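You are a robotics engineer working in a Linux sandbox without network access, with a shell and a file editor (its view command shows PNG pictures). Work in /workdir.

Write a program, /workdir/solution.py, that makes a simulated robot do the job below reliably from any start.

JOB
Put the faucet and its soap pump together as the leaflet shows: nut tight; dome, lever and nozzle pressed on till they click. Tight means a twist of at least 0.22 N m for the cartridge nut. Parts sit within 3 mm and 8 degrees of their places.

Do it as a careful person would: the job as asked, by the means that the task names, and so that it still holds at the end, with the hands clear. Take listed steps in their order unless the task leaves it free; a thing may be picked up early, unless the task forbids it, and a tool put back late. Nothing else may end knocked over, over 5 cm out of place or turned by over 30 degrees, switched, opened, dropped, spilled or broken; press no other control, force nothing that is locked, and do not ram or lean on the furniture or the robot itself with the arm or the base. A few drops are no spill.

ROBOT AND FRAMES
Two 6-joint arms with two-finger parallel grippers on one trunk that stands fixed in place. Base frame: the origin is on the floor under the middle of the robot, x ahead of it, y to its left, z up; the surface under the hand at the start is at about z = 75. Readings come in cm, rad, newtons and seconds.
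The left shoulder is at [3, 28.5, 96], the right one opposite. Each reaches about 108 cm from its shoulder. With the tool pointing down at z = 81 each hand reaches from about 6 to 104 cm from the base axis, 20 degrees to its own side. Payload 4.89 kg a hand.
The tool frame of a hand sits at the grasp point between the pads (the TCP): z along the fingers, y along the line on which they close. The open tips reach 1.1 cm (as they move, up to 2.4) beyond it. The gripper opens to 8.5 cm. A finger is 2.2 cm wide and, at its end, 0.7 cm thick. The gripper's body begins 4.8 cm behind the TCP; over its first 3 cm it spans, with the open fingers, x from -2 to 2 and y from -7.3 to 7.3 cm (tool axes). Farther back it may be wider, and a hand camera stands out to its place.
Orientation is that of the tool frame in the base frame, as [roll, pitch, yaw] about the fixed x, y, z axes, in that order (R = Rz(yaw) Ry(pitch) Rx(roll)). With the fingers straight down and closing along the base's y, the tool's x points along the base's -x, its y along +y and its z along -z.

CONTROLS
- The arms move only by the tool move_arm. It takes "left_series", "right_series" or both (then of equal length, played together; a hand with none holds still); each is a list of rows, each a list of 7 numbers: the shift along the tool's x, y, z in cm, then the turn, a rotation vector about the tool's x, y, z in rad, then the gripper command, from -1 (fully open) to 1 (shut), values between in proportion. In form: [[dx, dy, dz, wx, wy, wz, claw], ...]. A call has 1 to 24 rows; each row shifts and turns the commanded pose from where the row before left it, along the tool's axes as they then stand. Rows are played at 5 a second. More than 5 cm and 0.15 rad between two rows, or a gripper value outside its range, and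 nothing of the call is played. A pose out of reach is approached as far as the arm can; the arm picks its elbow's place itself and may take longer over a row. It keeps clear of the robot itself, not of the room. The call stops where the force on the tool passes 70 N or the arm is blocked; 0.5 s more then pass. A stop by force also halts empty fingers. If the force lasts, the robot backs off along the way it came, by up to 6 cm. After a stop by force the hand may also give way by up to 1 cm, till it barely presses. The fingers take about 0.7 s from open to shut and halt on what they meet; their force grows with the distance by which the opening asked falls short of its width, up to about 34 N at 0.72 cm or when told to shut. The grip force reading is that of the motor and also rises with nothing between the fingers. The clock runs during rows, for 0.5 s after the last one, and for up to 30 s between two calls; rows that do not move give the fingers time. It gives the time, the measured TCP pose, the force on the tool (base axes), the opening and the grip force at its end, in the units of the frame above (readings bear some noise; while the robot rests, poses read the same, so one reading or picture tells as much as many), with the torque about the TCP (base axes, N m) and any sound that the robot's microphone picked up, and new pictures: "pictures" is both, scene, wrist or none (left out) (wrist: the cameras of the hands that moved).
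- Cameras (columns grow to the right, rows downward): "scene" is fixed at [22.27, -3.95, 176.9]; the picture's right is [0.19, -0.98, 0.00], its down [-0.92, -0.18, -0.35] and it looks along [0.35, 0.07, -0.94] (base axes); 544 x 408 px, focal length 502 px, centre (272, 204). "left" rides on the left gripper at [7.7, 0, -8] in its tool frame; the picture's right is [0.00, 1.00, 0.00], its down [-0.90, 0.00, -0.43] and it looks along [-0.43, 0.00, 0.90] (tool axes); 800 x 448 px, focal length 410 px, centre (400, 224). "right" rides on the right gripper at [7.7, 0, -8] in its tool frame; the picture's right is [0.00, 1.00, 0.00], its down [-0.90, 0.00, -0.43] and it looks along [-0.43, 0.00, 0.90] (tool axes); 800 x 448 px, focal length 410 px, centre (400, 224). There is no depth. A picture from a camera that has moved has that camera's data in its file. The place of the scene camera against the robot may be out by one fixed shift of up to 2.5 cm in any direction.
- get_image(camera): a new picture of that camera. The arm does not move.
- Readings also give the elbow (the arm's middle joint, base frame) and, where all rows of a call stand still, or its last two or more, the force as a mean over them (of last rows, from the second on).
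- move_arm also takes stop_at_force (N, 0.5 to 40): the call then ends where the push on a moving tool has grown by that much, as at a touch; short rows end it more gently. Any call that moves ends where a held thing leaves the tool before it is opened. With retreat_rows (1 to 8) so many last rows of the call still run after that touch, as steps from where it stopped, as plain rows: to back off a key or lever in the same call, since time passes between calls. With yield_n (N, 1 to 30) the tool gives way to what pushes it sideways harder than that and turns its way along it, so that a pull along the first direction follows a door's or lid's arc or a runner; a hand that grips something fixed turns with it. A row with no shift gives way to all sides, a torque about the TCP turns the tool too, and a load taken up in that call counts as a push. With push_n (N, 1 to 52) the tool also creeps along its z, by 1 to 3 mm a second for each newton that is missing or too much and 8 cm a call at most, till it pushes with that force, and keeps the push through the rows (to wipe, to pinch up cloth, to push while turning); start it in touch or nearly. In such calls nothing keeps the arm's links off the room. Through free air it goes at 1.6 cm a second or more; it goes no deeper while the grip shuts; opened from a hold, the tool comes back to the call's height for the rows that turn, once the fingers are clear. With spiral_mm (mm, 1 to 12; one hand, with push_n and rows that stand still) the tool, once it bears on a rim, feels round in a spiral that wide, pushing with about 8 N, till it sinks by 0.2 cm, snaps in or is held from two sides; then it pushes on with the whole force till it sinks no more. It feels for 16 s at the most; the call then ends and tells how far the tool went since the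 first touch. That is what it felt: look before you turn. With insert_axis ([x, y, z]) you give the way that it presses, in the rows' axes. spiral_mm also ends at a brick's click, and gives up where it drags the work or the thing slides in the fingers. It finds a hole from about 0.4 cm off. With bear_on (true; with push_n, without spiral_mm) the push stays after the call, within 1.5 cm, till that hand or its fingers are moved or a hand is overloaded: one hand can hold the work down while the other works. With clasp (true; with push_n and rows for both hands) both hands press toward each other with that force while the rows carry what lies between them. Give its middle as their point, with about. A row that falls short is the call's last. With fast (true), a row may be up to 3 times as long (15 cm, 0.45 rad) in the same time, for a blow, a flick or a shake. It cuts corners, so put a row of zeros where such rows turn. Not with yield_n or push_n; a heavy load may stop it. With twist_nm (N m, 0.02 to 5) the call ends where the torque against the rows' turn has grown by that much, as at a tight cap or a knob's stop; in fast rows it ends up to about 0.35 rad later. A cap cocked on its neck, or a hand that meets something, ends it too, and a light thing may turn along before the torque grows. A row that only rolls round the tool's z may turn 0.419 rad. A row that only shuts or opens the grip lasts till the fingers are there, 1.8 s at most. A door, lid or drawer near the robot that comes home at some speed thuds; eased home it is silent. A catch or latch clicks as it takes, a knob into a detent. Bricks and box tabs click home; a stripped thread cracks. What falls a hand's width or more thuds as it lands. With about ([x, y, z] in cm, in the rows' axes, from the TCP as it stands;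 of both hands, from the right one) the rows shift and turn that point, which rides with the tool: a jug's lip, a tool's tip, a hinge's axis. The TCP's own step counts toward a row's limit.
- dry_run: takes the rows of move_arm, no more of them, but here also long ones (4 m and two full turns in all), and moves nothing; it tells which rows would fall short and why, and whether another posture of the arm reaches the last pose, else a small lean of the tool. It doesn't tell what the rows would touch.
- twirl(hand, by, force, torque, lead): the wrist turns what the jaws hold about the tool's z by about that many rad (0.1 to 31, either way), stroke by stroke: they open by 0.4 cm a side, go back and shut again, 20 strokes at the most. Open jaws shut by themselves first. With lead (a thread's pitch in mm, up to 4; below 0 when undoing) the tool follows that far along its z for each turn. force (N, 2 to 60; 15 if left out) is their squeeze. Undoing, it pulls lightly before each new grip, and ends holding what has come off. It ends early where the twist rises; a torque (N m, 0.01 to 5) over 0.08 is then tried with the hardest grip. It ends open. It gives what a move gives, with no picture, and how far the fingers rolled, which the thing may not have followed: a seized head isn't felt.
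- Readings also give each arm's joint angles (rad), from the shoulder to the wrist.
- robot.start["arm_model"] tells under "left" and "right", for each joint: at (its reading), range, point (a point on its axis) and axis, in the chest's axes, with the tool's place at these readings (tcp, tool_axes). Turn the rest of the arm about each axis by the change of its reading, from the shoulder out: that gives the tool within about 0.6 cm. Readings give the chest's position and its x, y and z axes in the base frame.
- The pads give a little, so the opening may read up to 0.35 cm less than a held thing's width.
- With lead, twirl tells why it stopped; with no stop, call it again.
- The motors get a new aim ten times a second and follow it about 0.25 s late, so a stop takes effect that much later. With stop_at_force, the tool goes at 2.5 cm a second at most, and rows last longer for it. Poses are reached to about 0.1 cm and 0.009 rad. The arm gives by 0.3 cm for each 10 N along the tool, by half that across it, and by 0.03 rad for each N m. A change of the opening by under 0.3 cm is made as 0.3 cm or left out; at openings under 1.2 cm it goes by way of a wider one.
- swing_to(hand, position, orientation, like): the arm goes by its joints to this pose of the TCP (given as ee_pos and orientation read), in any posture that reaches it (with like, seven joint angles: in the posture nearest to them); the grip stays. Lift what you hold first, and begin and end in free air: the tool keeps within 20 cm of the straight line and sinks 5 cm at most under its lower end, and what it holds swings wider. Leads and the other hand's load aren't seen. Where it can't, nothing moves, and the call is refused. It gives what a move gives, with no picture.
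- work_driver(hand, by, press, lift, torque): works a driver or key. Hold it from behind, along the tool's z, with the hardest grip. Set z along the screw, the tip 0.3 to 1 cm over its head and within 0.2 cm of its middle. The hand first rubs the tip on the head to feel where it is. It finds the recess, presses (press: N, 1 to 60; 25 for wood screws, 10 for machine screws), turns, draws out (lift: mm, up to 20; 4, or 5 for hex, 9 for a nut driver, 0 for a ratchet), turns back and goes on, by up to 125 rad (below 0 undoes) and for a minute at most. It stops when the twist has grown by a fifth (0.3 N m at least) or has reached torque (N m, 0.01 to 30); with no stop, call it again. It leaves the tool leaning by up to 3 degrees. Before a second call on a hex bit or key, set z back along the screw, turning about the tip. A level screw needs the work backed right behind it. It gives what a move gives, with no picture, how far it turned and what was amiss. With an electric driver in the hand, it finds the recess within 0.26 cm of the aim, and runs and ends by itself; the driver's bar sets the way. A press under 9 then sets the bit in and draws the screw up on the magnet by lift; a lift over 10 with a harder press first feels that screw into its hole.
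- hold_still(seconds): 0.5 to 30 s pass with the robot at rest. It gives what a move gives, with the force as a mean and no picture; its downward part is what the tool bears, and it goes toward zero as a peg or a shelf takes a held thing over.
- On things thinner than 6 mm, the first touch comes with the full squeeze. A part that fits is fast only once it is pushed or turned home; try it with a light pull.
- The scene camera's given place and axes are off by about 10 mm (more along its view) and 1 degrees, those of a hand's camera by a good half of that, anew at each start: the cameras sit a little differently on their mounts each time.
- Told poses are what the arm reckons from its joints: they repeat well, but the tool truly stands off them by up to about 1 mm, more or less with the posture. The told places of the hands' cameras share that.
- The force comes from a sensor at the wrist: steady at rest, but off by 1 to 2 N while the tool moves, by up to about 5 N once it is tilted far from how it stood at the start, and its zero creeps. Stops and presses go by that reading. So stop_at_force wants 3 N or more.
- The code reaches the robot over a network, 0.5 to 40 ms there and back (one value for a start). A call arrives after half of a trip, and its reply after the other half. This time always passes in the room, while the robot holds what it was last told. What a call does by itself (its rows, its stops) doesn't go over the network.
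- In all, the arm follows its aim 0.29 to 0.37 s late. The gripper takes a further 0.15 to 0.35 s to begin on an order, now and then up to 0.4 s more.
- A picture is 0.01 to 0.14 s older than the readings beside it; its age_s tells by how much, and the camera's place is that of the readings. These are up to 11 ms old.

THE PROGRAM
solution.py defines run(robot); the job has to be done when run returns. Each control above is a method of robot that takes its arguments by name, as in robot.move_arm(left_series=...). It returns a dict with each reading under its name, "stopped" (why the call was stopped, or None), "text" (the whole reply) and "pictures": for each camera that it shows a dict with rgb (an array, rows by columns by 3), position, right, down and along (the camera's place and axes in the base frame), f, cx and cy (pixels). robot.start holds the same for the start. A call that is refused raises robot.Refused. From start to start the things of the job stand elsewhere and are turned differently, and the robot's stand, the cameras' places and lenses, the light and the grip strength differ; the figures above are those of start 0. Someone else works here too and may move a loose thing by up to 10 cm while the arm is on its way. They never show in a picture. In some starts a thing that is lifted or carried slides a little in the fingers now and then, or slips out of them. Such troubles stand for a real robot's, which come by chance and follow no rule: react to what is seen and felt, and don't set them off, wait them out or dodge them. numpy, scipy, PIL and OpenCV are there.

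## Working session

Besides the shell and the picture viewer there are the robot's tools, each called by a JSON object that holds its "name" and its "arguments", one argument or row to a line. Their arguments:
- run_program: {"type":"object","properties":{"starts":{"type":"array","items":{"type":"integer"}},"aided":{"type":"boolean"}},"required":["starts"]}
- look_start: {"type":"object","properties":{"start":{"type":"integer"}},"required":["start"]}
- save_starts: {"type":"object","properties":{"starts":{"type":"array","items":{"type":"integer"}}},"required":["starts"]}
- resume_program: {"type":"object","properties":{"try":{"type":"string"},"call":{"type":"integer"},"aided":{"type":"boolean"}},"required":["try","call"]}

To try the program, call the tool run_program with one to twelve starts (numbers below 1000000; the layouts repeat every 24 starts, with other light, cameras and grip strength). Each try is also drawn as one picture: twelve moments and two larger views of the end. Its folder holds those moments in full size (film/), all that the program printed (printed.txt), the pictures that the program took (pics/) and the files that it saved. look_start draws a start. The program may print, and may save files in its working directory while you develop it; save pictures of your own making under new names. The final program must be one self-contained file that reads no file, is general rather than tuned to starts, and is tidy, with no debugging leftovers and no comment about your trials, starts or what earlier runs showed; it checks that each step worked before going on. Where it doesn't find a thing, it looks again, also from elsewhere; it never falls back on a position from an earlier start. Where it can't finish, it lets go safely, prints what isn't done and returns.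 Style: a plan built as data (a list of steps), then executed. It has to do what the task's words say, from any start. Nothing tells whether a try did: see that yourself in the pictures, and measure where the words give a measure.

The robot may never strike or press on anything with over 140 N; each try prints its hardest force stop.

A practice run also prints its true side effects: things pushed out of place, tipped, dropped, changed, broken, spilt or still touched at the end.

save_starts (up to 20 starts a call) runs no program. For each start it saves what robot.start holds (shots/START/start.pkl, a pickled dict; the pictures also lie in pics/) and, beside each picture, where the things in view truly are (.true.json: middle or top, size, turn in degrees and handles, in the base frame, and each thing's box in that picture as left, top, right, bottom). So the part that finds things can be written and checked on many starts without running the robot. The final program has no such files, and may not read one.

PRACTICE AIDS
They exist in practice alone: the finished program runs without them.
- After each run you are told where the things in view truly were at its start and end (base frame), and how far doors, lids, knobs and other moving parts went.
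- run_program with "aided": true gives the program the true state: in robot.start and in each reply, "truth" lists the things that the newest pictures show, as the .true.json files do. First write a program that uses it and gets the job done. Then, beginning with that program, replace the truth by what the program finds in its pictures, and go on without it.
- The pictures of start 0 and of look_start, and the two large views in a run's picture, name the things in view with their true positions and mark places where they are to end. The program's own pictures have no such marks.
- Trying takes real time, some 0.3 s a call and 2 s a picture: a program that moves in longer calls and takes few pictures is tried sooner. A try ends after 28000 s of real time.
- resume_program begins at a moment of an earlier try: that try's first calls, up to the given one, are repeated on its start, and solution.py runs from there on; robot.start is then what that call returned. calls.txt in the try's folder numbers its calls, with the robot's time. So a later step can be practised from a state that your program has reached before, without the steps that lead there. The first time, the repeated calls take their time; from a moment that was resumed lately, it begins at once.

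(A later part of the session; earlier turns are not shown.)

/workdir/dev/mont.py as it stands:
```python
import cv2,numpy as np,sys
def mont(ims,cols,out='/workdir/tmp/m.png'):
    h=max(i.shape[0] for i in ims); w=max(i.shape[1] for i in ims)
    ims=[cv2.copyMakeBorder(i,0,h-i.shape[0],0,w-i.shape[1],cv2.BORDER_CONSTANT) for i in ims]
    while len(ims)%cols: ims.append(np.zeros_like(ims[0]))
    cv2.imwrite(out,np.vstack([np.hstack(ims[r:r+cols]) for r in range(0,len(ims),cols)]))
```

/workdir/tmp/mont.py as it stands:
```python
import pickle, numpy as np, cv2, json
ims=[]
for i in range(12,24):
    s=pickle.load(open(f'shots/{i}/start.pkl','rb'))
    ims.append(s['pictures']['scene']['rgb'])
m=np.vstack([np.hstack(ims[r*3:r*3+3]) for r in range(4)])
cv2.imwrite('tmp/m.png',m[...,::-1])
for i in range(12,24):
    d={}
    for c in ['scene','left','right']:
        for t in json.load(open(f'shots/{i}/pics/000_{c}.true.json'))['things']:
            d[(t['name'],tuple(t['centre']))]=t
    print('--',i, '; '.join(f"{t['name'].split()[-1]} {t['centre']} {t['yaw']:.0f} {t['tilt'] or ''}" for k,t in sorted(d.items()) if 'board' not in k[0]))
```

```bash
cd /workdir && cat dev/p8_fitter.py dev/p9_plan.py
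```

```text
# ------------------------------------------------------------------------------------- handling

LIFT = 3.0              # high enough that a part which slips falls free of the fingers


class Handler(Scout):
    """Takes, carries and lets go of parts."""

    def __init__(self, robot):
        super().__init__(robot)
        self.grasp = None       # the grasp under way
        self.spot = None        # where the work was last

    def sight(self, grasp):
        """Brings the open hand before the thing and makes sure of where it lies."""
        arm, kind, known, bench = grasp.arm, grasp.kind, grasp.thing, self.bench
        if arm.opening < grasp.opening - 3:
            arm.set_opening(grasp.opening)
        arm.claw = claw_for(grasp.opening)
        view = self.look_from(arm, known.pose @ grasp.hold @ shift(z=-APPROACH))
        screens = bench.around(known)
        seen = fit(known, [view], kind.slack, (8, 6, 5, *FINE), screens)
        if kind is cartridge:
            turned = fit(turned_to_key(seen, [view], screens), [view], kind.slack, (6, 5, *FINE), screens)
            seen = turned if turned.score > seen.score + 0.05 else seen
        if seen.score < SEEN or norm(seen.middle - known.middle) > 2:
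            raise Trouble(f"the {kind.name} is not where it was")
        bench.update(known, seen)
        grasp.thing = seen
        if bench.forget_vanished([view]) or pose_gap(known.pose, seen.pose) > 2:
            self.grasp, self.spot = None, seen.middle
            raise Trouble(f"the {kind.name} or something near it lies differently than it seemed")

    def grip(self, grasp):
        """Closes the hand on the thing."""
        self.grasp = grasp
        self.planner.tried.append(grasp.thing.pose @ grasp.hold)
        self.sight(grasp)
        arm, name, thing = grasp.arm, grasp.kind.name, grasp.thing
        tool = above_table(thing.pose @ grasp.hold, grasp.grip.width)
        arm.follow(tool @ shift(z=0.5 - APPROACH))
        if arm.feel(tool @ shift(z=-1.5)) or arm.feel(tool) > 0.35:
            raise Trouble(f"the fingers met something on their way to the {name}")
        view, screens = arm.look(), self.bench.around(thing)
        if view.share_of(thing, screens) > 0.25:
            seen = fit(thing, [view], grasp.kind.slack, (12, 10, 8, 6, 5, *FINE), screens)
            if seen.score < 0.25 or norm((seen.middle - thing.middle)[:2]) > 0.6:
                raise Trouble(f"the {name} is no longer between the fingers")
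        arm.set_opening(0)
        if not max(0.15, grasp.grip.width - 0.6) < arm.opening < grasp.grip.width + 0.9:
            raise Trouble(f"the fingers missed the {name}")

    def take_in_place(self, thing, kind, goal, fitting=True):
        """Grips a thing on the deck, to turn it there."""
        grasp = self.planner.choose([thing], kind, any_of(goal), fitting, lifting=False)
        if grasp is None:
            raise Trouble(f"there is no way to get at the {kind.name}")
        self.grip(grasp)
        return grasp

    def fetch(self, grasp):
        """Takes the thing and lifts it clear."""
        self.grip(grasp)
        arm, thing = grasp.arm, grasp.thing
        self.bench.forget(thing)
        arm.load = Thing(thing.shape, inverse(arm.pose) @ thing.pose)
        arm.load_width, arm.load_sag = arm.opening, grasp.kind.sag * (grasp.grip is grasp.kind.grips[0])
        offsets = 0.3 * Z, grasp.slide + 0.3 * Z, grasp.slide + LIFT * Z
        arm.follow(*(shift(*offset) @ arm.pose for offset in offsets), step=0.8)

    @staticmethod
    def measure_load(grasp, view):
        """The held part as the view shows it; it may have slid or turned between the pads."""
        def fitted(pose, widths):
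            return fit(Thing(grasp.kind.shape, pose), [view], [0.4, 0.15, 0.4, 0.02, 0.12, 0.12], widths, axes=pads)

        pads = view.tool @ shift(z=tip_reach(grasp.arm.opening) - 0.4)
        known = view.tool @ grasp.arm.load.pose
        held = fitted(known, (12, 10, 8, 6, 5, *FINE))
        if held.score < 0.8 or pose_gap(held.pose, known) > 0.25:
            changes = [shift(x, 0, z) for x in (0, -0.7, 0.7) for z in (0, 0.7, 1.4, 2.1, -0.7)]
            changes += [shift(z=z) @ turn(Y, pitch) @ turn(Z, spin)
                        for pitch in np.arange(-7, 8) * 0.15 for z in (0, 0.7)
                        for spin in ((0, -0.25, 0.25) if grasp.kind.keyed and not z else (0,))]
            rough = sorted((fitted(pads @ change @ inverse(pads) @ known, (20, 15, 11, 8, 5, 3)) for change in changes),
                           key=lambda thing: -thing.score)
            other = best_of(fitted(thing.pose, (8, 6, 5, *FINE)) for thing in rough[:4])
            if other.score > held.score + 0.06:
                held = other
        return held

    def line_up(self, grasp, height, exactly=True):
        """Brings the held part to a height above a goal; returns the tool's pose for the part at that goal."""
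        arm, bench = grasp.arm, self.bench
        for _ in range(4):
            if grasp.goal is None or pose_gap(grasp.hold, inverse(arm.load.pose)) > 0.7:
                grasp.hold = inverse(arm.load.pose)
                grasp.goal = self.planner.place(grasp, arm.pose, 25 if exactly else 100)[1]
            if grasp.goal is None:
                raise Trouble(f"the {grasp.kind.name} cannot be put down as it is held")
            aimed = grasp.goal @ inverse(arm.load.pose)
            view = self.look_from(arm, shift(z=height + arm.load_sag) @ aimed)
            held = self.measure_load(grasp, view)
            if held.score > SEEN:
                arm.load = Thing(held.shape, inverse(view.tool) @ held.pose)
            elif exactly:
                raise Trouble(f"the {grasp.kind.name} could not be made out in the hand")
            deck = fit(bench.deck, [view], [0.2, 0.2, 0.05, 0.002, 0.002, 0.005], (5, *FINE), [held, *bench.fitted])
            drift = deck.pose @ inverse(bench.deck.pose) if exactly and deck.score > 0.45 else np.eye(4)
            seated = drift @ grasp.goal @ inverse(arm.load.pose)
            if pose_gap(aimed, grasp.goal @ inverse(arm.load.pose)) < (0.7 if exactly else 1.5):
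                arm.follow(shift(z=height) @ seated)
                return seated
        raise Trouble(f"the {grasp.kind.name} does not keep still in the hand")

    def let_go(self, arm):
        arm.release()
        arm.back_off(APPROACH)
        self.grasp, self.spot = None, arm.pose[:3, 3]

    def set_down(self, grasp):
        """Lays the held part on the bench and sees how it comes to rest."""
        arm, kind = grasp.arm, grasp.kind
        arm.feel(shift(z=-0.4) @ self.line_up(grasp, LIFT, exactly=False), force=3.5)
        left = Thing(kind.shape, arm.pose @ arm.load.pose)
        self.let_go(arm)
        thing = self.examine(kind, left.middle, [left.pose])
        if thing.score < SEEN:
            raise Trouble(f"the {kind.name} is not where it was put down")
        self.bench.loose[thing] = kind

    def set_aside(self, thing, kind, keep_clear):
        grasp = self.planner.choose([thing], kind, self.planner.resting_places(thing, kind, keep_clear))
        if grasp:
            self.fetch(grasp)
            self.set_down(grasp)

    def put_away(self, grasp):
        """Brings the held part to a free place on the bench, unless it sticks where it is."""
        arm = grasp.arm
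        if not arm.feel(shift(z=2) @ arm.pose, force=10):
            held = Thing(grasp.kind.shape, arm.pose @ arm.load.pose)
            grasp.goals, grasp.goal = self.planner.resting_places(held, grasp.kind), None
            self.set_down(grasp)

    def regain(self, grasp):
        """Sees whether a part that has slipped still hangs between the fingers, and how."""
        arm = grasp.arm
        arm.set_opening(0)
        if arm.opening > 0.25:
            arm.load, arm.load_width = Thing(grasp.kind.shape, inverse(grasp.hold)), arm.opening
            held = self.measure_load(grasp, arm.look())
            arm.load = Thing(held.shape, inverse(arm.pose) @ held.pose) if held.score > SEEN else None

    def draw_back(self, arm):
        """Frees the hand; what is still between the fingers is first lowered till it bears."""
        arm.load = None
        if arm.claw > 0.99:
            arm.set_opening(0)
            if arm.opening > 0.25:
                arm.feel(shift(z=TABLE + 0.2 - hand_at(arm.pose, arm.opening)[:, 2].min()) @ arm.pose, force=4)
                arm.release()
        if not self.planner.is_free(arm, arm.pose):
            arm.back_off(5)

    def empty_hands(self):
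        """Ends the grasp under way, whatever has become of it."""
        grasp = self.grasp
        if grasp and grasp.arm.claw > 0.99 and grasp.thing not in self.bench.others():
            with contextlib.suppress(Trouble):
                if not grasp.arm.load:
                    self.regain(grasp)
                if grasp.arm.load:
                    self.put_away(grasp)
        if self.grasp:
            self.grasp = None
            self.bench.forget(grasp.thing)
            self.draw_back(grasp.arm)


# ----------------------------------------------------------------------------------- assembling

ATTEMPTS = 12
TIGHT = 0.33            # N m
SNAP = 24, 38           # N


class Fitter(Handler):
    """Carries out the steps of the plan and checks each one."""

    def __init__(self, robot):
        super().__init__(robot)
        self.clicks_before = 0

    def seat(self, step):
        return self.bench.deck.pose @ step.seat

    def goals(self, step):
        return any_of(*(self.seat(step) @ turn(Z, spin) for spin in ([0] if step.kind.keyed else SPINS[::2])))

    def hints(self, step):
        """Where the step's part may have come to rest on its way into its place."""
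        heights = (0, 0.6, 1.5, 2.5, 4, 6.5)
        spins = np.arange(-5, 6) * 0.12 if step.kind in (spout, nozzle) else ()
        return ([shift(z=z) @ self.seat(step) for z in heights if z < step.mouth - step.seat[2, 3] + 0.7]
                + [self.seat(step) @ turn(Z, spin) for spin in spins if spin])

    def sits(self, thing, step, above=0.35):
        """Whether the thing is seen square in the step's place, at most so far above it."""
        error = inverse(self.seat(step)) @ thing.pose
        turned = step.kind in (lever, nozzle) and abs(heading(error[:3, 0])) > 0.14
        return (thing.score > SEEN and norm(error[:2, 3]) < 0.35 and -0.35 < error[2, 3] < above
                and lean(error) < 0.09 and not turned)

    def parts_for(self, step):
        """The loose parts of the step's kind; the whole bench is searched if none is known."""
        for enough in (LIKELY, SEEN):
            if not self.bench.of_kind(step.kind):
                self.look_everywhere({step.kind: self.hints(step)}, enough)
        if not self.bench.of_kind(step.kind):
            raise Lost(f"the {step.kind.name} was not found")
        return self.bench.of_kind(step.kind)

    def in_place(self, step, above):
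        """The step's part if it already lies in its place."""
        return next((thing for thing in self.parts_for(step) if self.sits(thing, step, above)), None)

    def best_way(self, planner, step, detour):
        """The grasp that fits the step's part, or one that lays it down better if that is worth the detour."""
        things = self.bench.of_kind(step.kind)
        best = planner.choose(things, step.kind, self.goals(step), fitting=True)
        for thing in things:
            if best is None or best.cost > 10 + detour:
                fitted_spout = [Thing(SPOUT, self.bench.deck.pose @ SPOUT_SEAT)]
                aside = planner.choose([thing], step.kind, planner.resting_places(thing, step.kind, fitted_spout))
                if aside and (best is None or aside.cost + detour < best.cost):
                    best = aside
        return best

    def swing_spout_aside(self, step, bar):
        """Swivels the fitted spout if that opens a way to the step's part below the bar."""
        seat = self.bench.deck.pose @ SPOUT_SEAT
        for thing in self.bench.fitted_as(spout):
            best = bar, None
            for goal in (seat @ turn(Z, spin) for spin in (0, -1.2, 1.2)):
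                grasp = self.best_way(Planner(self.bench.supposing(thing, Thing(SPOUT, goal)), self.arms), step, 2)
                best = cheapest(best, (grasp.cost, goal) if grasp else best)
            if best[1] is not None:
                self.swivel(thing, spout, best[1])
                return True
        return False

    def take_for(self, step):
        """Takes the step's part by its fitting grip; one that lies badly is first laid down better."""
        for detour in (2, 10, 20, 30, 40):
            self.spot = self.parts_for(step)[0].middle
            grasp = self.best_way(self.planner, step, detour)
            if (not grasp or grasp.cost > 20) and self.swing_spout_aside(step, grasp.cost - 6 if grasp else np.inf):
                continue
            if not grasp:
                break
            self.fetch(grasp)
            if grasp.fitting:
                return grasp
            self.set_down(grasp)
        self.bench.forget(self.bench.of_kind(step.kind)[0])
        raise Trouble(f"there is no way to take the {step.kind.name}")

    def insert(self, step):
        """Brings the step's part and lowers it into its fit till it bears."""
        grasp = self.take_for(step)
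        arm = grasp.arm
        mouth, hover = (height - step.seat[2, 3] for height in (step.mouth, step.clear + 1.2))
        for _ in range(2):
            seated = self.line_up(grasp, hover)
            end = seated[2, 3]
            if not arm.feel(shift(z=mouth + 0.35) @ seated):
                arm.feel(shift(z=step.depth) @ seated)
            if arm.height > end + step.rest:
                arm.press(9, spiral_mm=3)
            if step.rest < arm.height - end < mouth - 0.3:
                arm.feel(arm.at_height(end + step.depth))
            if arm.height <= end + step.rest:
                return grasp
            if arm.feel(arm.at_height(end + hover), force=12):
                break
        raise Trouble(f"the {step.kind.name} does not go into its place")

    def inspect(self, arm, step):
        """The step's part in its place, as the hand's camera sees it; it is noted as loose there."""
        bench, view, nominal = self.bench, arm.look(), Thing(step.kind.shape, self.seat(step))
        for thing in bench.of_kind(step.kind):
            if overlaps(thing, [nominal]) or norm(thing.middle - nominal.middle) < 1.5:
                bench.forget(thing)
        seated, raised = (fit(Thing(nominal.shape, shift(z=z) @ nominal.pose), [view], [0.2, 0.2, 0.3, 0.04, 0.04, 0.1],
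                              (8, 6, *FINE), bench.around(nominal)) for z in (0, 0.6))
        thing = bench.judged(raised if raised.score > seated.score + 0.06 else seated, [view], bench.around(nominal))
        if thing.score > SEEN:
            bench.loose[thing] = step.kind
        return thing

    def leave(self, arm, step):
        self.let_go(arm)
        return self.inspect(arm, step)

    def verify(self, thing, step):
        """The step's part, looked at from several sides if one look has not shown it in its place."""
        if not self.sits(thing, step):
            self.bench.forget(thing)
            thing = self.examine(step.kind, thing.middle, self.hints(step))
            if thing.score < SEEN:
                raise Trouble(f"the {step.kind.name} is not seen in its place")
            self.bench.loose[thing] = step.kind
        return thing

    def accept(self, thing, step):
        self.bench.forget(thing)
        twist = heading((inverse(self.seat(step)) @ thing.pose)[:3, 0])
        self.bench.fitted.append(Thing(thing.shape, self.seat(step) @ turn(Z, twist), thing.score))

    def clicked(self):
        return sum(arm.clicks for arm in self.arms) > self.clicks_before

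    def press_on_top(self, thing, step, *forces):
        """Presses a part into its place with the fingertips, which cannot slide as the pads may."""
        opening = step.straddle
        top = self.seat(step) @ shift(z=thing.shape.skin[:, 2].max())
        hand = DOWN @ turn(Y, step.slant) @ shift(1.1 * np.sign(step.slant), 0, -tip_reach(opening))
        arm, tool = self.planner.hand_over(thing, top, hand, opening)
        arm.set_opening(opening)
        self.move(arm, shift(z=step.mouth - step.seat[2, 3] + 1.2) @ tool)
        arm.feel(shift(z=-0.3) @ tool)
        for force in forces:
            if not self.clicked():
                arm.press(force)
        self.bench.forget(thing)
        arm.back_off(APPROACH)
        return self.inspect(arm, step)

    def stuck(self, step):
        """The step's part if it hangs short of its place where the fingertips can push it on."""
        for thing in self.bench.of_kind(step.kind):
            x, y, z = (inverse(self.seat(step)) @ thing.pose)[:3, 3]
            if step.straddle and np.hypot(x, y) < 0.5 and 0.35 <= z < step.mouth - step.seat[2, 3]:
                return thing
        return None

    def slide_in(self, step):
        thing = self.in_place(step, 0.35) or self.stuck(step) or self.leave(self.insert(step).arm, step)
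        if thing is self.stuck(step):
            thing = self.press_on_top(thing, step, 10)
        thing = self.verify(thing, step)
        if not self.sits(thing, step):
            raise Trouble(f"the {step.kind.name} does not sit right")
        self.accept(thing, step)

    def screw_on(self, step):
        thing = self.in_place(step, step.rest + 0.1) or self.leave(self.insert(step).arm, step)
        if not self.sits(thing, step, step.rest + 0.1):
            raise Trouble(f"the {step.kind.name} does not sit square on the thread")
        thing.pose = shift(*self.seat(step)[:2, 3], thing.pose[2, 3])
        arm = self.take_in_place(thing, step.kind, thing.pose).arm
        tight = any(arm.twirl(25.0, TIGHT) for _ in range(3))
        thing = self.verify(self.leave(arm, step), step)
        if tight and not self.sits(thing, step):
            self.take_in_place(thing, step.kind, thing.pose).arm.twirl(-8.0, 3 * TIGHT)
        if not (tight and self.sits(thing, step)):
            raise Trouble(f"the {step.kind.name} did not screw down tight")
        self.accept(thing, step)

    def snap_on(self, step):
        thing = self.in_place(step, step.rest + 0.2)
        if thing and not self.clicked():
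            thing = self.press_on_top(thing, step, *SNAP)
        if not self.clicked():
            arm = self.insert(step).arm
            if not self.clicked():
                arm.press(22)
            thing = self.leave(arm, step)
        if not self.clicked() and self.sits(thing, step, step.rest + 0.2):
            thing = self.press_on_top(thing, step, *SNAP)
        if not (thing and self.clicked()):
            raise Trouble(f"the {step.kind.name} did not click into its place")
        self.accept(thing, step)

    def swivel(self, thing, kind, goal):
        """Turns a fitted part about its axis."""
        grasp = self.take_in_place(thing, kind, goal, fitting=False)
        twist, hand = heading((inverse(goal) @ grasp.thing.pose)[:3, 0]), inverse(goal) @ grasp.arm.pose
        grasp.arm.follow(*(goal @ turn(Z, -share * twist) @ hand for share in np.linspace(1 / 16, 1, 16)))
        self.bench.update(grasp.thing, Thing(thing.shape, goal))
        self.let_go(grasp.arm)

    def turn_to_front(self, step):
        """Looks at a fitted part that swivels and, if need be, turns it to the front."""
        bench, seat = self.bench, self.seat(step)
        for tolerance in (0.18, 0.24, 0.3):
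            known, = bench.fitted_as(step.kind)
            thing = bench.swivelled(known, self.close_views(known.middle))
            if thing.score < SEEN:
                raise Trouble(f"the {step.kind.name} is not seen in its place")
            bench.update(known, thing)
            if abs(heading((inverse(seat) @ thing.pose)[:3, 0])) * max(thing.shape.middle[0], 2.6) < tolerance:
                return
            self.swivel(thing, step.kind, seat)
        raise Trouble(f"the {step.kind.name} does not turn to the front")

    def make_room(self, step):
        """Moves away the parts that the fitted spout would bar."""
        bench, barrier = self.bench, Thing(SPOUT, self.seat(step))
        to_come = {later.kind: later for later in PLAN[PLAN.index(step):] if later.kind is not spout}
        for thing, kind in list(bench.loose.items()):
            if kind not in to_come or cKDTree(barrier.skin[:, :2]).query(thing.pose[:2, 3])[0] > 11:
                continue
            cover = next(iter(bench.of_kind(spout)), None)
            later = Planner(bench.supposing(cover, barrier), self.arms)
            then = later.choose([thing], kind, self.goals(to_come[kind]), fitting=True)
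            bar = min(then.cost - 1, 30) if then else 30
            if bar < 7:
                continue
            places = self.planner.resting_places(thing, kind, [barrier])
            now = self.planner.choose([thing], kind, places)
            if cover and (not now or now.cost > 12):
                freed = Planner(bench.supposing(cover), self.arms).choose([thing], kind, places)
                if freed and freed.cost + 2 < min(bar, now.cost if now else bar):
                    self.set_aside(cover, spout, [barrier, thing])
                    now = freed
            if now and now.cost < bar:
                self.set_aside(thing, kind, [barrier])

    def recover(self, step):
        """Frees the hands and looks afresh at where the work was."""
        hints = {step.kind: self.hints(step)} if step.mouth else {}
        worked = self.grasp
        self.empty_hands()
        if worked:
            hints.setdefault(worked.kind, []).append(worked.thing.pose)
            self.spot = worked.arm.pose[:3, 3]
        if self.spot is not None:
            self.look_around(self.spot, hints)

    def carry_out(self, step):
        self.clicks_before = sum(arm.clicks for arm in self.arms)
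        for attempt in range(1, ATTEMPTS + 1):
            try:
                if attempt > 1:
                    self.recover(step)
                return step.action(self, step)
            except Trouble as trouble:
                if attempt == ATTEMPTS or isinstance(trouble, Lost):
                    raise


# ----------------------------------------------------------------------------------------- plan

@dataclass(frozen=True, eq=False)
class Step:
    title: str
    action: Callable
    kind: Kind = None
    seat: np.ndarray = None     # where the part ends, in the deck's frame
    mouth: float = 0.0          # its height over the deck where its close fit begins
    clear: float = 0.0          # its height over the deck where it passes over all that is in place
    rest: float = 0.25          # how far above its seat it may come to bear
    depth: float = -0.3         # how far above its seat the hand stops if it does not bear
    straddle: float = 0.0       # the opening with which the fingertips press on its top
    slant: float = 0.0          # how far they slant for that, to keep the palm off the body


PLAN = [
    Step("find the deck and the parts", Fitter.survey),
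    Step("lower bearing ring over the body", Fitter.slide_in, ring, shift(z=0.8), 8.2, 8.2,
         rest=3.0, depth=0.95, straddle=4.5, slant=0.75),
    Step("make room for the spout", Fitter.make_room, spout, SPOUT_SEAT),
    Step("spout over the body", Fitter.slide_in, spout, SPOUT_SEAT, 8.2, 8.2),
    Step("upper bearing ring over the body", Fitter.slide_in, ring, shift(z=6.3), 8.2, 8.2, straddle=4.5),
    Step("cartridge into the body, key in the slot", Fitter.slide_in, cartridge, shift(z=4.9), 8.2, 8.2),
    Step("cartridge nut screwed tight", Fitter.screw_on, nut, shift(z=7.05), 8.4, 11.4, rest=0.85),
    Step("dome pressed on", Fitter.snap_on, dome, shift(z=7.05), 8.85, 11.4, rest=0.7, straddle=2.6),
    Step("lever pressed on", Fitter.snap_on, lever, shift(z=10.03), 11.4, 11.4, rest=0.7),
    Step("soap pump into its flange", Fitter.slide_in, pump, shift(0, PUMP_SEAT, -1.8), 1.2, 1.2),
    Step("nozzle pressed on", Fitter.snap_on, nozzle, NOZZLE_SEAT, 4.05, 4.05, rest=0.7),
    Step("nozzle facing front", Fitter.turn_to_front, nozzle, NOZZLE_SEAT),
    Step("spout facing front", Fitter.turn_to_front, spout, SPOUT_SEAT),
]


def run(robot):
    fitter = Fitter(robot)
    for index, step in enumerate(PLAN):
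        try:
            fitter.carry_out(step)
        except Trouble as trouble:
            print(f"Stopped because {trouble}. Not done: {'; '.join(left.title for left in PLAN[index:])}.")
            break
    else:
        print("The faucet and its soap pump are assembled.")
    with contextlib.suppress(Trouble):
        fitter.empty_hands()
    for arm in fitter.arms:
        with contextlib.suppress(Trouble):
            fitter.park(arm)
```

```bash
cd /workdir && cat dev/p4_arm.py; cat runs/034_start1015/printed.txt; ls runs/034_start1015; cat dev/rec.py
```

```text
# ---------------------------------------------------------------------------------------- arms

DOWN = turn(Y, np.pi)
CAMERA_MOUNT = shift(7.7, 0, -8) @ turn(Y, -0.445)


class Trouble(Exception):
    """A step did not go as planned."""


class Lost(Trouble):
    """A part is nowhere to be seen, so that trying again is of no use."""


def camera_above(target, distance, azimuth=0.0, slant=0.0):
    """The tool pose whose camera looks at the target, slanting toward the azimuth."""
    return (shift(*target) @ turn(Z, azimuth) @ turn(Y, -slant) @ shift(z=distance) @ DOWN @ inverse(CAMERA_MOUNT))


def swing_and_spin(pose):
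    """A tool's attitude as a spin about the vertical followed by a swing away from it."""
    swing = turn_onto(-Z, pose[:3, 2])
    return rotvec(swing), heading(-(inverse(swing) @ pose)[:3, 0])


def pose_gap(a, b):
    """How far two poses are apart, a turn counting as it would move a point 10 cm out."""
    return norm(to_twist(inverse(a) @ b) * [1, 1, 1, 10, 10, 10])


def claw_for(opening):
    return float(np.clip(1 - 2 * opening / FULL_OPENING, -1, 1))


class Arm:
    def __init__(self, robot, name):
        self.robot, self.name = robot, name
        self.side = 1 if name == "left" else -1
        self.camera = Camera()
        self.claw = -1.0
        self.load = None        # the held thing, in the tool frame
        self.load_width = self.load_sag = 0.0
        self.clicks = 0
        self.note(robot.start)
        model = robot.start["arm_model"][name]
        chest = np.array(robot.start["chest position"])
        base, shoulder, _, elbow, wrist1, wrist2, wrist3 = np.array(model["point"]) + chest
        across = np.array(model["axis"][1])
        self.base = base
        self.offsets = [(point - base) @ across for point in (shoulder, elbow, wrist2)]
        self.upper = norm(np.cross(elbow - shoulder, across))
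        self.fore, self.wrist = norm(wrist1 - elbow), abs((wrist3 - wrist2) @ model["axis"][5])
        self.tool_length = abs((model["tcp"] + chest - wrist2) @ model["axis"][6])
        self.home = camera_above((50, self.side * 42, TABLE), 46, self.side * np.pi / 2)
        self.links_at_home = self.links(self.home)

    def note(self, reply):
        self.reply = reply
        self.pose = shift(*reply[f"{self.name}_ee_pos"])
        self.pose[:3, :3] = Rotation.from_euler("xyz", reply[f"{self.name}_orientation"]).as_matrix()
        self.opening, self.force = reply[f"{self.name}_grip_width"], norm(reply[f"{self.name}_force"])
        self.clicks += "snap" in str(reply.get("heard"))

    def order(self, control, **arguments):
        try:
            self.note(control(**arguments))
        except self.robot.Refused as refusal:
            raise Trouble(f"the {self.name} arm refused a move: {refusal}") from refusal

    def wrist_joints(self, pose):
        """The arm's plane (ahead and across), the axis of its middle wrist joint, and its three wrist points."""
        wrist3 = pose[:3, 3] - self.tool_length * pose[:3, 2]
        bearing = heading(wrist3 - self.base) - np.arcsin(self.offsets[2] / max(norm((wrist3 - self.base)[:2]), 20))
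        ahead, across = turn(Z, bearing)[:3, :2].T
        outward = np.cross(pose[:3, 2], across)
        outward /= norm(outward) + 1e-9
        wrist2 = wrist3 - self.wrist * outward
        return ahead, across, outward, wrist2 + (self.offsets[1] - self.offsets[2]) * across, wrist2, wrist3

    def reined(self, pose):
        """The pose drawn level toward the shoulder as far as it is out of reach."""
        for _ in range(3):
            ahead, _, _, wrist1, _, _ = self.wrist_joints(pose)
            limit = np.sqrt(max((self.upper + self.fore - 1.7) ** 2 - (wrist1[2] - self.base[2]) ** 2, 0))
            excess = (wrist1 - self.base) @ ahead - limit
            if excess <= 0:
                break
            pose = shift(*-excess * ahead) @ pose
        return pose

    def roll(self, pose):
        """The angle of the arm's last joint."""
        outward = self.wrist_joints(pose)[2]
        return np.arctan2(np.cross(-outward, pose[:3, 0]) @ pose[:3, 2], -outward @ pose[:3, 0])

    def reaches(self, pose):
        """Whether the pose lies well within what the joints allow."""
        ahead, across, _, wrist1, _, _ = self.wrist_joints(pose)
        x, z = (wrist1 - self.base) @ ahead, wrist1[2] - self.base[2]
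        return (20 < np.hypot(x, z) < self.upper + self.fore - 1.5 and x > 8
                and abs(self.roll(pose)) < 2.95 and abs(pose[:3, 2] @ across) < 0.9)

    def links(self, pose):
        """Points along the arm's links, with the radius at each."""
        ahead, across, outward, wrist1, wrist2, wrist3 = self.wrist_joints(pose)
        x, z = (wrist1 - self.base) @ ahead, wrist1[2] - self.base[2]
        cosine = (self.upper ** 2 + x * x + z * z - self.fore ** 2) / (2 * self.upper * np.hypot(x, z))
        rise = np.arctan2(z, x) + np.arccos(np.clip(cosine, -1, 1))
        bend = self.base + self.upper * (np.cos(rise) * ahead + np.sin(rise) * Z)
        shoulder, elbow = self.offsets[0] * across, self.offsets[1] * across
        links = [(self.base + shoulder, bend + shoulder, 6.0), (bend + elbow, wrist1, 5.0),
                 (wrist1 + self.side * 2 * across, wrist2, 4.6), (wrist2 - 2 * outward, wrist3 + 2 * outward, 4.6),
                 (wrist3, wrist3 + 6 * pose[:3, 2], 4.2)]
        points = [np.linspace(a, b, 2 + int(norm(b - a) / 4)) for a, b, _ in links]
        return np.vstack(points), np.repeat([radius for _, _, radius in links], list(map(len, points)))

    def between(self, start, end, step):
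        """Poses on a straight way to the end, turning the way round that the wrist allows."""
        (swing0, spin0), (swing1, spin1) = swing_and_spin(start), swing_and_spin(end)
        spin = wrap(spin1 - spin0)
        spin += 2 * np.pi * round((self.roll(start) - self.roll(end) - spin) / (2 * np.pi))
        count = int(max(norm(end[:3, 3] - start[:3, 3]) / step, np.hypot(spin, norm(swing1 - swing0)) / 0.11) + 0.98)
        return [*(shift(*(start[:3, 3] + t * (end[:3, 3] - start[:3, 3]))) @ turn(swing0 + t * (swing1 - swing0))
                  @ turn(Z, spin0 + t * spin) @ DOWN for t in np.arange(1, count) / max(count, 1)), end]

    def way(self, *waypoints, step):
        corners = [self.pose, *waypoints]
        return [pose for a, b in zip(corners, corners[1:]) for pose in self.between(a, b, step)]

    @property
    def height(self):
        return self.pose[2, 3]

    def at_height(self, height):
        return shift(z=height - self.height) @ self.pose

    def is_at(self, pose, tolerance):
        return pose_gap(self.pose, pose) < tolerance

    def stopped_by(self, reason):
        return reason in (self.reply["stopped"] or "")

    def play(self, poses, **options):
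        """Runs through the poses; returns whether it got to the last one."""
        for first in range(0, len(poses), 24):
            chunk = [self.pose, *poses[first:first + 24]]
            rows = [[*map(float, to_twist(inverse(a) @ b)), self.claw] for a, b in zip(chunk, chunk[1:])]
            self.order(self.robot.move_arm, **{f"{self.name}_series": rows}, pictures="none", **options)
            if self.load and (self.opening < max(self.load_width - 0.8, 0.15) or self.stopped_by("left the tool")):
                self.load = None
                raise Trouble("the part slipped out of the fingers")
            if self.reply["stopped"] or not self.is_at(chunk[-1], 0.35):
                return False
        return True

    def follow(self, *waypoints, step=4.0):
        poses = self.way(*waypoints, step=step)
        for _ in range(6):
            if self.play(poses + poses[-1:]):
                return
            if self.force > 10 or (self.reply["stopped"] and not self.stopped_by("left the tool")):
                break
            nearest = np.argmin([pose_gap(self.pose, pose) for pose in poses])
            poses = self.way(poses[nearest], step=step) + poses[nearest + 1:]
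        raise Trouble(f"the {self.name} arm did not get through: {self.reply['stopped'] or 'it fell short'}")

    def feel(self, goal, force=5.0):
        """Moves slowly toward the goal; returns how far short of it a touch ended the move."""
        for _ in range(3):
            poses = self.way(goal, step=0.45)
            if self.play(poses + poses[-1:], stop_at_force=force) or self.reply["stopped"]:
                break
        return norm(goal[:3, 3] - self.pose[:3, 3]) if self.reply["stopped"] else 0.0

    def press(self, force, **options):
        """Pushes straight down."""
        self.play([self.pose] * 12, push_n=force, insert_axis=list(map(float, -self.pose[2, :3])), **options)

    def twirl(self, angle, torque):
        """Turns the nut between the fingers; returns whether it came to bear that torque."""
        lead = float(np.copysign(2, angle))
        self.order(self.robot.twirl, hand=self.name, by=angle, torque=torque, lead=lead, force=25)
        self.claw = claw_for(self.opening)
        return self.stopped_by("rose to the torque")

    def set_opening(self, opening):
        self.claw = claw_for(opening)
        self.play([self.pose])

    def release(self):
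        self.load = None
        self.set_opening(self.opening + 0.9)

    def back_off(self, distance):
        self.follow(self.reined(self.pose @ shift(z=-distance)), step=1.6)

    def look(self):
        reply = self.robot.get_image(camera=self.name)
        return View(reply["pictures"][self.name], self.camera, self.pose, self.opening)
Stopped because the bearing ring is not where it was. Not done: upper bearing ring over the body; cartridge into the body, key in the slot; cartridge nut screwed tight; dome pressed on; lever pressed on; soap pump into its flange; nozzle pressed on; nozzle facing front; spout facing front.
calls.txt
film
film.png
pics
printed.txt
solution.py


# ---- development wrapper: records every call and every fit
import pickle as _pickle, time as _time, traceback as _tb
_LOG=[]; _FITS=[]; _OUT=open('dev.txt','w')
def _say(*a):
    print(f'[{len(_LOG)-1}]',*a,file=_OUT); _OUT.flush()
np.set_printoptions(precision=2,suppress=True,linewidth=200)
class _Rec:
    def __init__(s,robot): s._r=robot; s.start=robot.start; s.Refused=robot.Refused; _LOG.append(('start',{},s._pack(robot.start)))
    def _pack(s,rep):
        rep=dict(rep); rep['pictures']={k:{**p,'rgb':cv2.imencode('.png',p['rgb'])[1]} for k,p in (rep.get('pictures') or {}).items()}; return rep
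    def __getattr__(s,name):
        def call(**k):
            rep=getattr(s._r,name)(**k); _LOG.append((name,k,s._pack(rep)))
            h=k.get('hand') or ('left' if 'left_series' in k else 'right')
            opts={a:b for a,b in k.items() if 'series' not in a and a!='pictures'}
            extra=[l for l in rep['text'].split('\n') if not l.startswith(('left_','right_','chest','time_s','left joints','right joints','truth'))]
            rows=k.get(h+'_series',[])
            if name!='get_image' and (opts or extra or (len(rows)==1)):
                _say(name,h[0],len(rows),opts,'pos',rep[h+'_ee_pos'],'F',rep[h+'_force'],'w',rep[h+'_grip_width'],rep[h+'_finger_force'],' / '.join(extra).replace("the force on the tool changed by as much as was asked; the commanded pose now lies on the row's line, as far along as the tool got",'touch'))
            return rep
        return call
_SHAPES={id(v):k for k,v in list(globals().items()) if isinstance(v,Shape)}
_vinit=View.__init__
def _vnew(s,pic,*a,**k): _vinit(s,pic,*a,**k); s.call=len(_LOG)-1
View.__init__=_vnew
_fit=fit
def fit(thing,views,slack,widths,screens=(),axes=None,camera=None):
    out=_fit(thing,views,slack,widths,screens,axes,camera)
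    if len(views)==1 and _LOG and views[0].call==len(_LOG)-1 and _STATE.get('busy'):
        n=_SHAPES.get(id(thing.shape)); d=to_twist(inverse(thing.pose)@out.pose)
        _say('  fit',n,round(out.score,2),'moved',d[:3],np.degrees(d[3:]).round(1),'in deck',to_twist(inverse(_STATE['fitter'].bench.deck.pose)@out.pose)[:3])
        _FITS.append(dict(call=views[0].call,shape=n,pose=out.pose,score=out.score,corr=views[0].camera.correction,screens=[(_SHAPES.get(id(t.shape)),t.pose) for t in screens]))
    return out
_STATE={}
_choose=Planner.choose
def _c(s,things,kind,goals,*a,**k):
    t=_time.process_time(); g=_choose(s,things,kind,goals,*a,**k); _STATE['busy']=True
    if g: _say('CHOOSE',kind.name,g.arm.name,'cost',round(g.cost,1),'at',g.thing.pose[:3,3],'open',round(g.opening-g.grip.width,1),'grip',kind.grips.index(g.grip),'slant',np.degrees(lean(g.thing.pose@g.hold@DOWN)).round(),'goal',g.goal[:3,3].round(),np.degrees(lean(g.goal)).round(),'spin',np.degrees(heading(g.hold[:3,0])).round(),'slide',g.slide[:2],'cpu',round(_time.process_time()-t,1))
    return g
Planner.choose=_c
_ex=Scout.examine
def _e(s,kind,spot,hints=()):
    busy=_STATE.get('busy'); _STATE['busy']=False; t=_time.process_time(); r=_ex(s,kind,spot,hints); _STATE['busy']=busy
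    _say('EXAMINE',kind.name,'at',spot,'->',round(r.score,2),r.middle,'lean',np.degrees(lean(r.pose)).round(),'cpu',round(_time.process_time()-t)); 
    _FITS.append(dict(call=len(_LOG)-1,shape=_SHAPES.get(id(r.shape)),pose=r.pose,score=r.score,corr=[a for a in s.arms if a.name==_LOG[-1][1].get('camera')][0].camera.correction,screens=[]))
    return r
Scout.examine=_e
_co=Fitter.carry_out
def _cc(s,step): _say('STEP',step.title,round(_LOG[-1][2].get('time_s',0))); return _co(s,step)
Fitter.carry_out=_cc
_finit=Fitter.__init__
def _fi(s,*a): _finit(s,*a); _STATE['fitter']=s
Fitter.__init__=_fi
_tinit=Trouble.__init__
def _ti(s,*a): _tinit(s,*a); _say('TROUBLE',*a)
Trouble.__init__=_ti
_run=run
def run(robot):
    rec=_Rec(robot)
    try: _run(rec)
    except Exception: _say(_tb.format_exc()); print(_tb.format_exc().strip().split("\n")[-1][:150])
    finally:
        _pickle.dump(_LOG,open('log.pkl','wb')); _pickle.dump(_FITS,open('fits.pkl','wb'))
```

```bash
cd /workdir && ls runs/034_start1015/pics | wc -l; ls runs/034_start1015/pics | tail -4; cat dev/t31.py; cat dev/sheet.py; cat dev/util.py; head -c 1500 runs/034_start1015/calls.txt; wc -l runs/034_start1015/calls.txt
```

```text
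732
932_right.json
932_right.png
936_left.json
936_left.png
from util import *
S=module()
d='/workdir/runs/034_start1015/pics/'
def view(n):
    f=glob.glob(d+f'{n:03d}_*.png')[0]; p=json.load(open(f[:-3]+'json')); p['rgb']=cv2.imread(f)[...,::-1]
    told=S.shift(*p['position']); told[:3,:3]=S.Rotation.from_matrix(np.c_[p['right'],p['down'],p['along']]).as_matrix()
    tool=told@S.inverse(S.shift(7.7,0,-8)@S.turn(S.Y,-0.445)@S.turn(S.Z,np.pi/2))
    return S.View(p,S.Camera(),tool,6.0)
def ray(v,px,z):
    dirn=v.pose[:3,:3]@np.r_[(np.array(px)-v.centre)/v.focal,1]; return v.eye+dirn*(z-v.eye[2])/dirn[2]
def full(x,y): return (799-x*800/480,447-y*448/269)
for n,(x,y) in {79:(680-480,466-269),83:(1272-960,466-269),106:(715-480,860-807)}.items():
    v=view(n); print(n,'ring at',ray(v,full(x,y),75.8),'tcp',v.tool[:3,3],'axis',v.tool[:3,2])
import sys,glob,cv2,numpy as np
d=sys.argv[1]; ims=[]
for n in sys.argv[2:]:
    f=glob.glob(f'/workdir/runs/{d}/pics/{int(n):03d}_*.png')[0]; im=cv2.resize(cv2.imread(f)[::-1,::-1],(480,269),interpolation=cv2.INTER_AREA)
    cv2.putText(im,n,(5,22),0,.7,(0,255,255),2); ims.append(im)
while len(ims)%3: ims.append(0*ims[0])
cv2.imwrite('/workdir/tmp/m.png',np.vstack([np.hstack(ims[i:i+3]) for i in range(0,len(ims),3)]))
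import sys,glob,pickle,json,time,types; sys.path.insert(0,'/workdir/dev')
from mont import mont
import numpy as np,cv2
np.set_printoptions(precision=2,suppress=True,linewidth=200)
def source(): return ''.join(open(f).read() for f in sorted(glob.glob('/workdir/dev/p[0-9]_*.py')))
def module():
    m=types.ModuleType('sol'); sys.modules['sol']=m; open('/workdir/tmp/sol_src.py','w').write(source()); exec(compile(source(),'/workdir/tmp/sol_src.py','exec'),m.__dict__)
    init=m.View.__init__
    def new(s,pic,*a,**k): init(s,pic,*a,**k); s.rgb=pic['rgb']
    m.View.__init__=new
    return m
def unpack(rep):
    rep=dict(rep); rep['pictures']={k:{**p,'rgb':cv2.imdecode(p['rgb'],1)} for k,p in rep['pictures'].items()}; return rep
def loadlog(run): return [(n,k,unpack(r)) for n,k,r in pickle.load(open(glob.glob(f'/workdir/runs/{run}*/log.pkl')[0],'rb'))]
def toolpose(S,rep,h):
    P=S.shift(*rep[h+'_ee_pos']); P[:3,:3]=S.Rotation.from_euler('xyz',rep[h+'_orientation']).as_matrix(); return P
def views_of(S,log,cams=None):
    cams=cams or {'left':S.Camera(),'right':S.Camera()}; out=[]; last=log[0][2]
    for i,(n,k,r) in enumerate(log[1:],1):
        if 'left_ee_pos' in r: last=r
        for h,p in r['pictures'].items():
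            if h!='scene':
                v=S.View(p,cams[h],toolpose(S,last,h),last[h+'_grip_width']); v.hand=h; v.call=i; v.truth=r.get('truth'); out.append(v)
    return out,cams
def overlay(S,v,things,crop=None,size=390,screens=()):
    im=np.ascontiguousarray(v.rgb[...,::-1]); M=np.array([[1.,0,0],[0,1,0]])
    if crop is not None:
        t=things[0]; c=v.project(t.middle); w=crop*v.focal/S.norm(t.middle-v.eye); s=size/(2*w)
        M=np.array([[-s,0,s*(c[0]+w)],[0,-s,s*(c[1]+w)]]); im=cv2.warpAffine(im,M,(size,size),flags=cv2.INTER_CUBIC)
    else: im=im.copy()
    for k,t in enumerate(things):
        P,_=v.outline(t,screens)
        for q in v.project(S.carry(t.pose,P))@M[:,:2].T+M[:,2]: cv2.circle(im,(int(round(q[0])),int(round(q[1]))),0 if crop is None else 1,[(255,0,255),(0,0,255),(255,255,0)][k%3],-1)
    return im
def truth_things(S,truth):
    """Things from a truth list (spout pose approximate)."""
    out={}
    shapes={'bearing ring':'RING','swivel spout':'SPOUT','faucet cartridge':'CARTRIDGE','soap pump':'PUMP','cartridge nut':'NUT','dome cover':'DOME','faucet lever':'LEVER','pump nozzle':'NOZZLE','spout rest':'SPOUT_REST','pump block':'PUMP_BLOCK'}
    mids={'SPOUT':(7.35,0,4.2),'LEVER':(3.05,0,1.95),'NOZZLE':(2.25,0,1.2),'CARTRIDGE':(0.17,0,3.24)}
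    for t in truth:
        if t['name'] in shapes:
            n=shapes[t['name']]; sh=getattr(S,n); m=mids.get(n,(0,0,t['size'][2]/2))
            P=S.shift(*t['centre'])@S.turn(S.Z,np.radians(t['yaw']-90))@S.turn(S.Y,np.radians(t.get('tilt',0)))@S.shift(*-np.array(m,float))
            out[n+('2' if n in out else '')]=S.Thing(sh,P); out[list(out)[-1]].tilt=t.get('tilt',0)
    return out
def load009(S,st):
    log=[(n,k,unpack(r)) for n,k,r in pickle.load(open(f'/workdir/runs/009_start{st}/log.pkl','rb'))]
    cal=pickle.load(open(f'/workdir/tmp/cal009_{st}.pkl','rb'))
    vs,cams=views_of(S,log)
    for h in cams: cams[h].correction=cal['cam'][h]
    truth=[]
    for l in [log[0][2]['truth']]+[v.truth or [] for v in vs]:
        for t in l:
            if not any(u['name']==t['name'] and np.linalg.norm(np.subtract(u['centre'],t['centre']))<1 for u in truth): truth.append(t)
    return vs,S.Thing(S.DECK,cal['deck']['right']),truth
def fitdims(S,make,par,cases,widths=(5,3,2,1.5,1,1),fixed=(),prior=.5):
    """make(**par)->solids ; cases: list of (pose, views, screens)"""
    par=dict(par); keys=[k for k in par if k not in fixed]
    def pts(par,eye):
        sol=make(**par); runs=[r for so in sol for r in so.edges(eye,.3)]
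        return sol,np.vstack([r[0] for r in runs]),np.vstack([r[1] for r in runs])
    for w in widths:
        A=[];B=[]
        for pose,views,screens in cases:
            for v in views:
                eye=S.carry(S.inverse(pose),v.eye); sol,P,D=pts(par,eye)
                vis=~S.Shape(sol,step=3).hides(P,eye); vis[vis]=v.shows(S.carry(pose,P[vis]),screens)
                if vis.sum()<3: continue
                Pw=S.carry(pose,P[vis]); n,r,tr=v.match(Pw,D[vis]@pose[:3,:3].T,w); uv=v.project(Pw); J=[]
                for k in keys:
                    for e in (1e-4,-1e-4):
                        _,P2,_=pts({**par,k:par[k]+e},eye)
                        if len(P2)==len(P): break
                    J.append(((v.project(S.carry(pose,P2[vis]))-uv)*n).sum(1)/e)
                ww=np.sqrt(tr/(tr+.3)); A.append(np.array(J).T*ww[:,None]); B.append(r*ww)
        A=np.vstack(A);B=np.concatenate(B)
        dx=np.linalg.solve(A.T@A+np.eye(len(keys))*(w/prior)**2*4,A.T@B)
        for k,d in zip(keys,dx): par[k]+=d
    print({k:round(float(v),2) for k,v in par.items()},'rms',B.std().round(2)); return par
1 4.1 s move_arm
2 8.2 s move_arm
3 8.2 s get_image
4 12.0 s move_arm
5 12.0 s get_image
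6 15.2 s move_arm
7 15.2 s get_image
8 18.4 s move_arm
9 18.4 s get_image
10 24.0 s move_arm
11 26.3 s move_arm
12 26.3 s get_image
13 28.9 s move_arm
14 28.9 s get_image
15 31.6 s move_arm
16 31.6 s get_image
17 34.2 s move_arm
18 34.2 s get_image
19 36.6 s move_arm
20 42.0 s move_arm
21 44.3 s move_arm
22 44.3 s get_image
23 47.5 s move_arm
24 47.5 s get_image
25 50.9 s move_arm
26 50.9 s get_image
27 54.3 s move_arm
28 54.3 s get_image
29 56.9 s move_arm
30 56.9 s get_image
31 59.7 s move_arm
32 59.7 s get_image
33 62.1 s move_arm
34 62.1 s get_image
35 71.0 s move_arm
36 72.9 s move_arm
37 72.9 s get_image
38 77.3 s move_arm
39 77.4 s get_image
40 82.1 s move_arm
41 86.6 s move_arm
42 86.7 s get_image
43 91.1 s move_arm
44 91.1 s get_image
45 123.8 s move_arm
46 123.9 s get_image
47 125.1 s move_arm
48 128.4 s move_arm
49 130.1 s move_arm
50 130.1 s get_image
51 132.1 s move_arm
52 134.2 s move_arm
53 139.8 s move_arm
54 142.6 s move_arm
55 142.7 s get_image
56 144.0 s move_arm
57 145.3 s move_arm
58 149.3 s move_arm
59 150.6 s move_arm
60 152.5 s move_arm
61 152.5 s get_image
62 186.4 s move_arm
63 186.4 s get_image
64 187.8 s move_arm
65 190.9 s move_arm
66 192.5 s move_arm
67 192.6 s get_image
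68 194.0 s move_arm
69 196.1 s move_arm
70 201.7 s move_arm
71 203.9 s move_arm
72 203.9 s get_image
73 208.2 s move_arm
74 210.3 s move_arm
75 211.6 s move_arm
76 213.5 s move_arm
77 219.1 s877 runs/034_start1015/calls.txt
```

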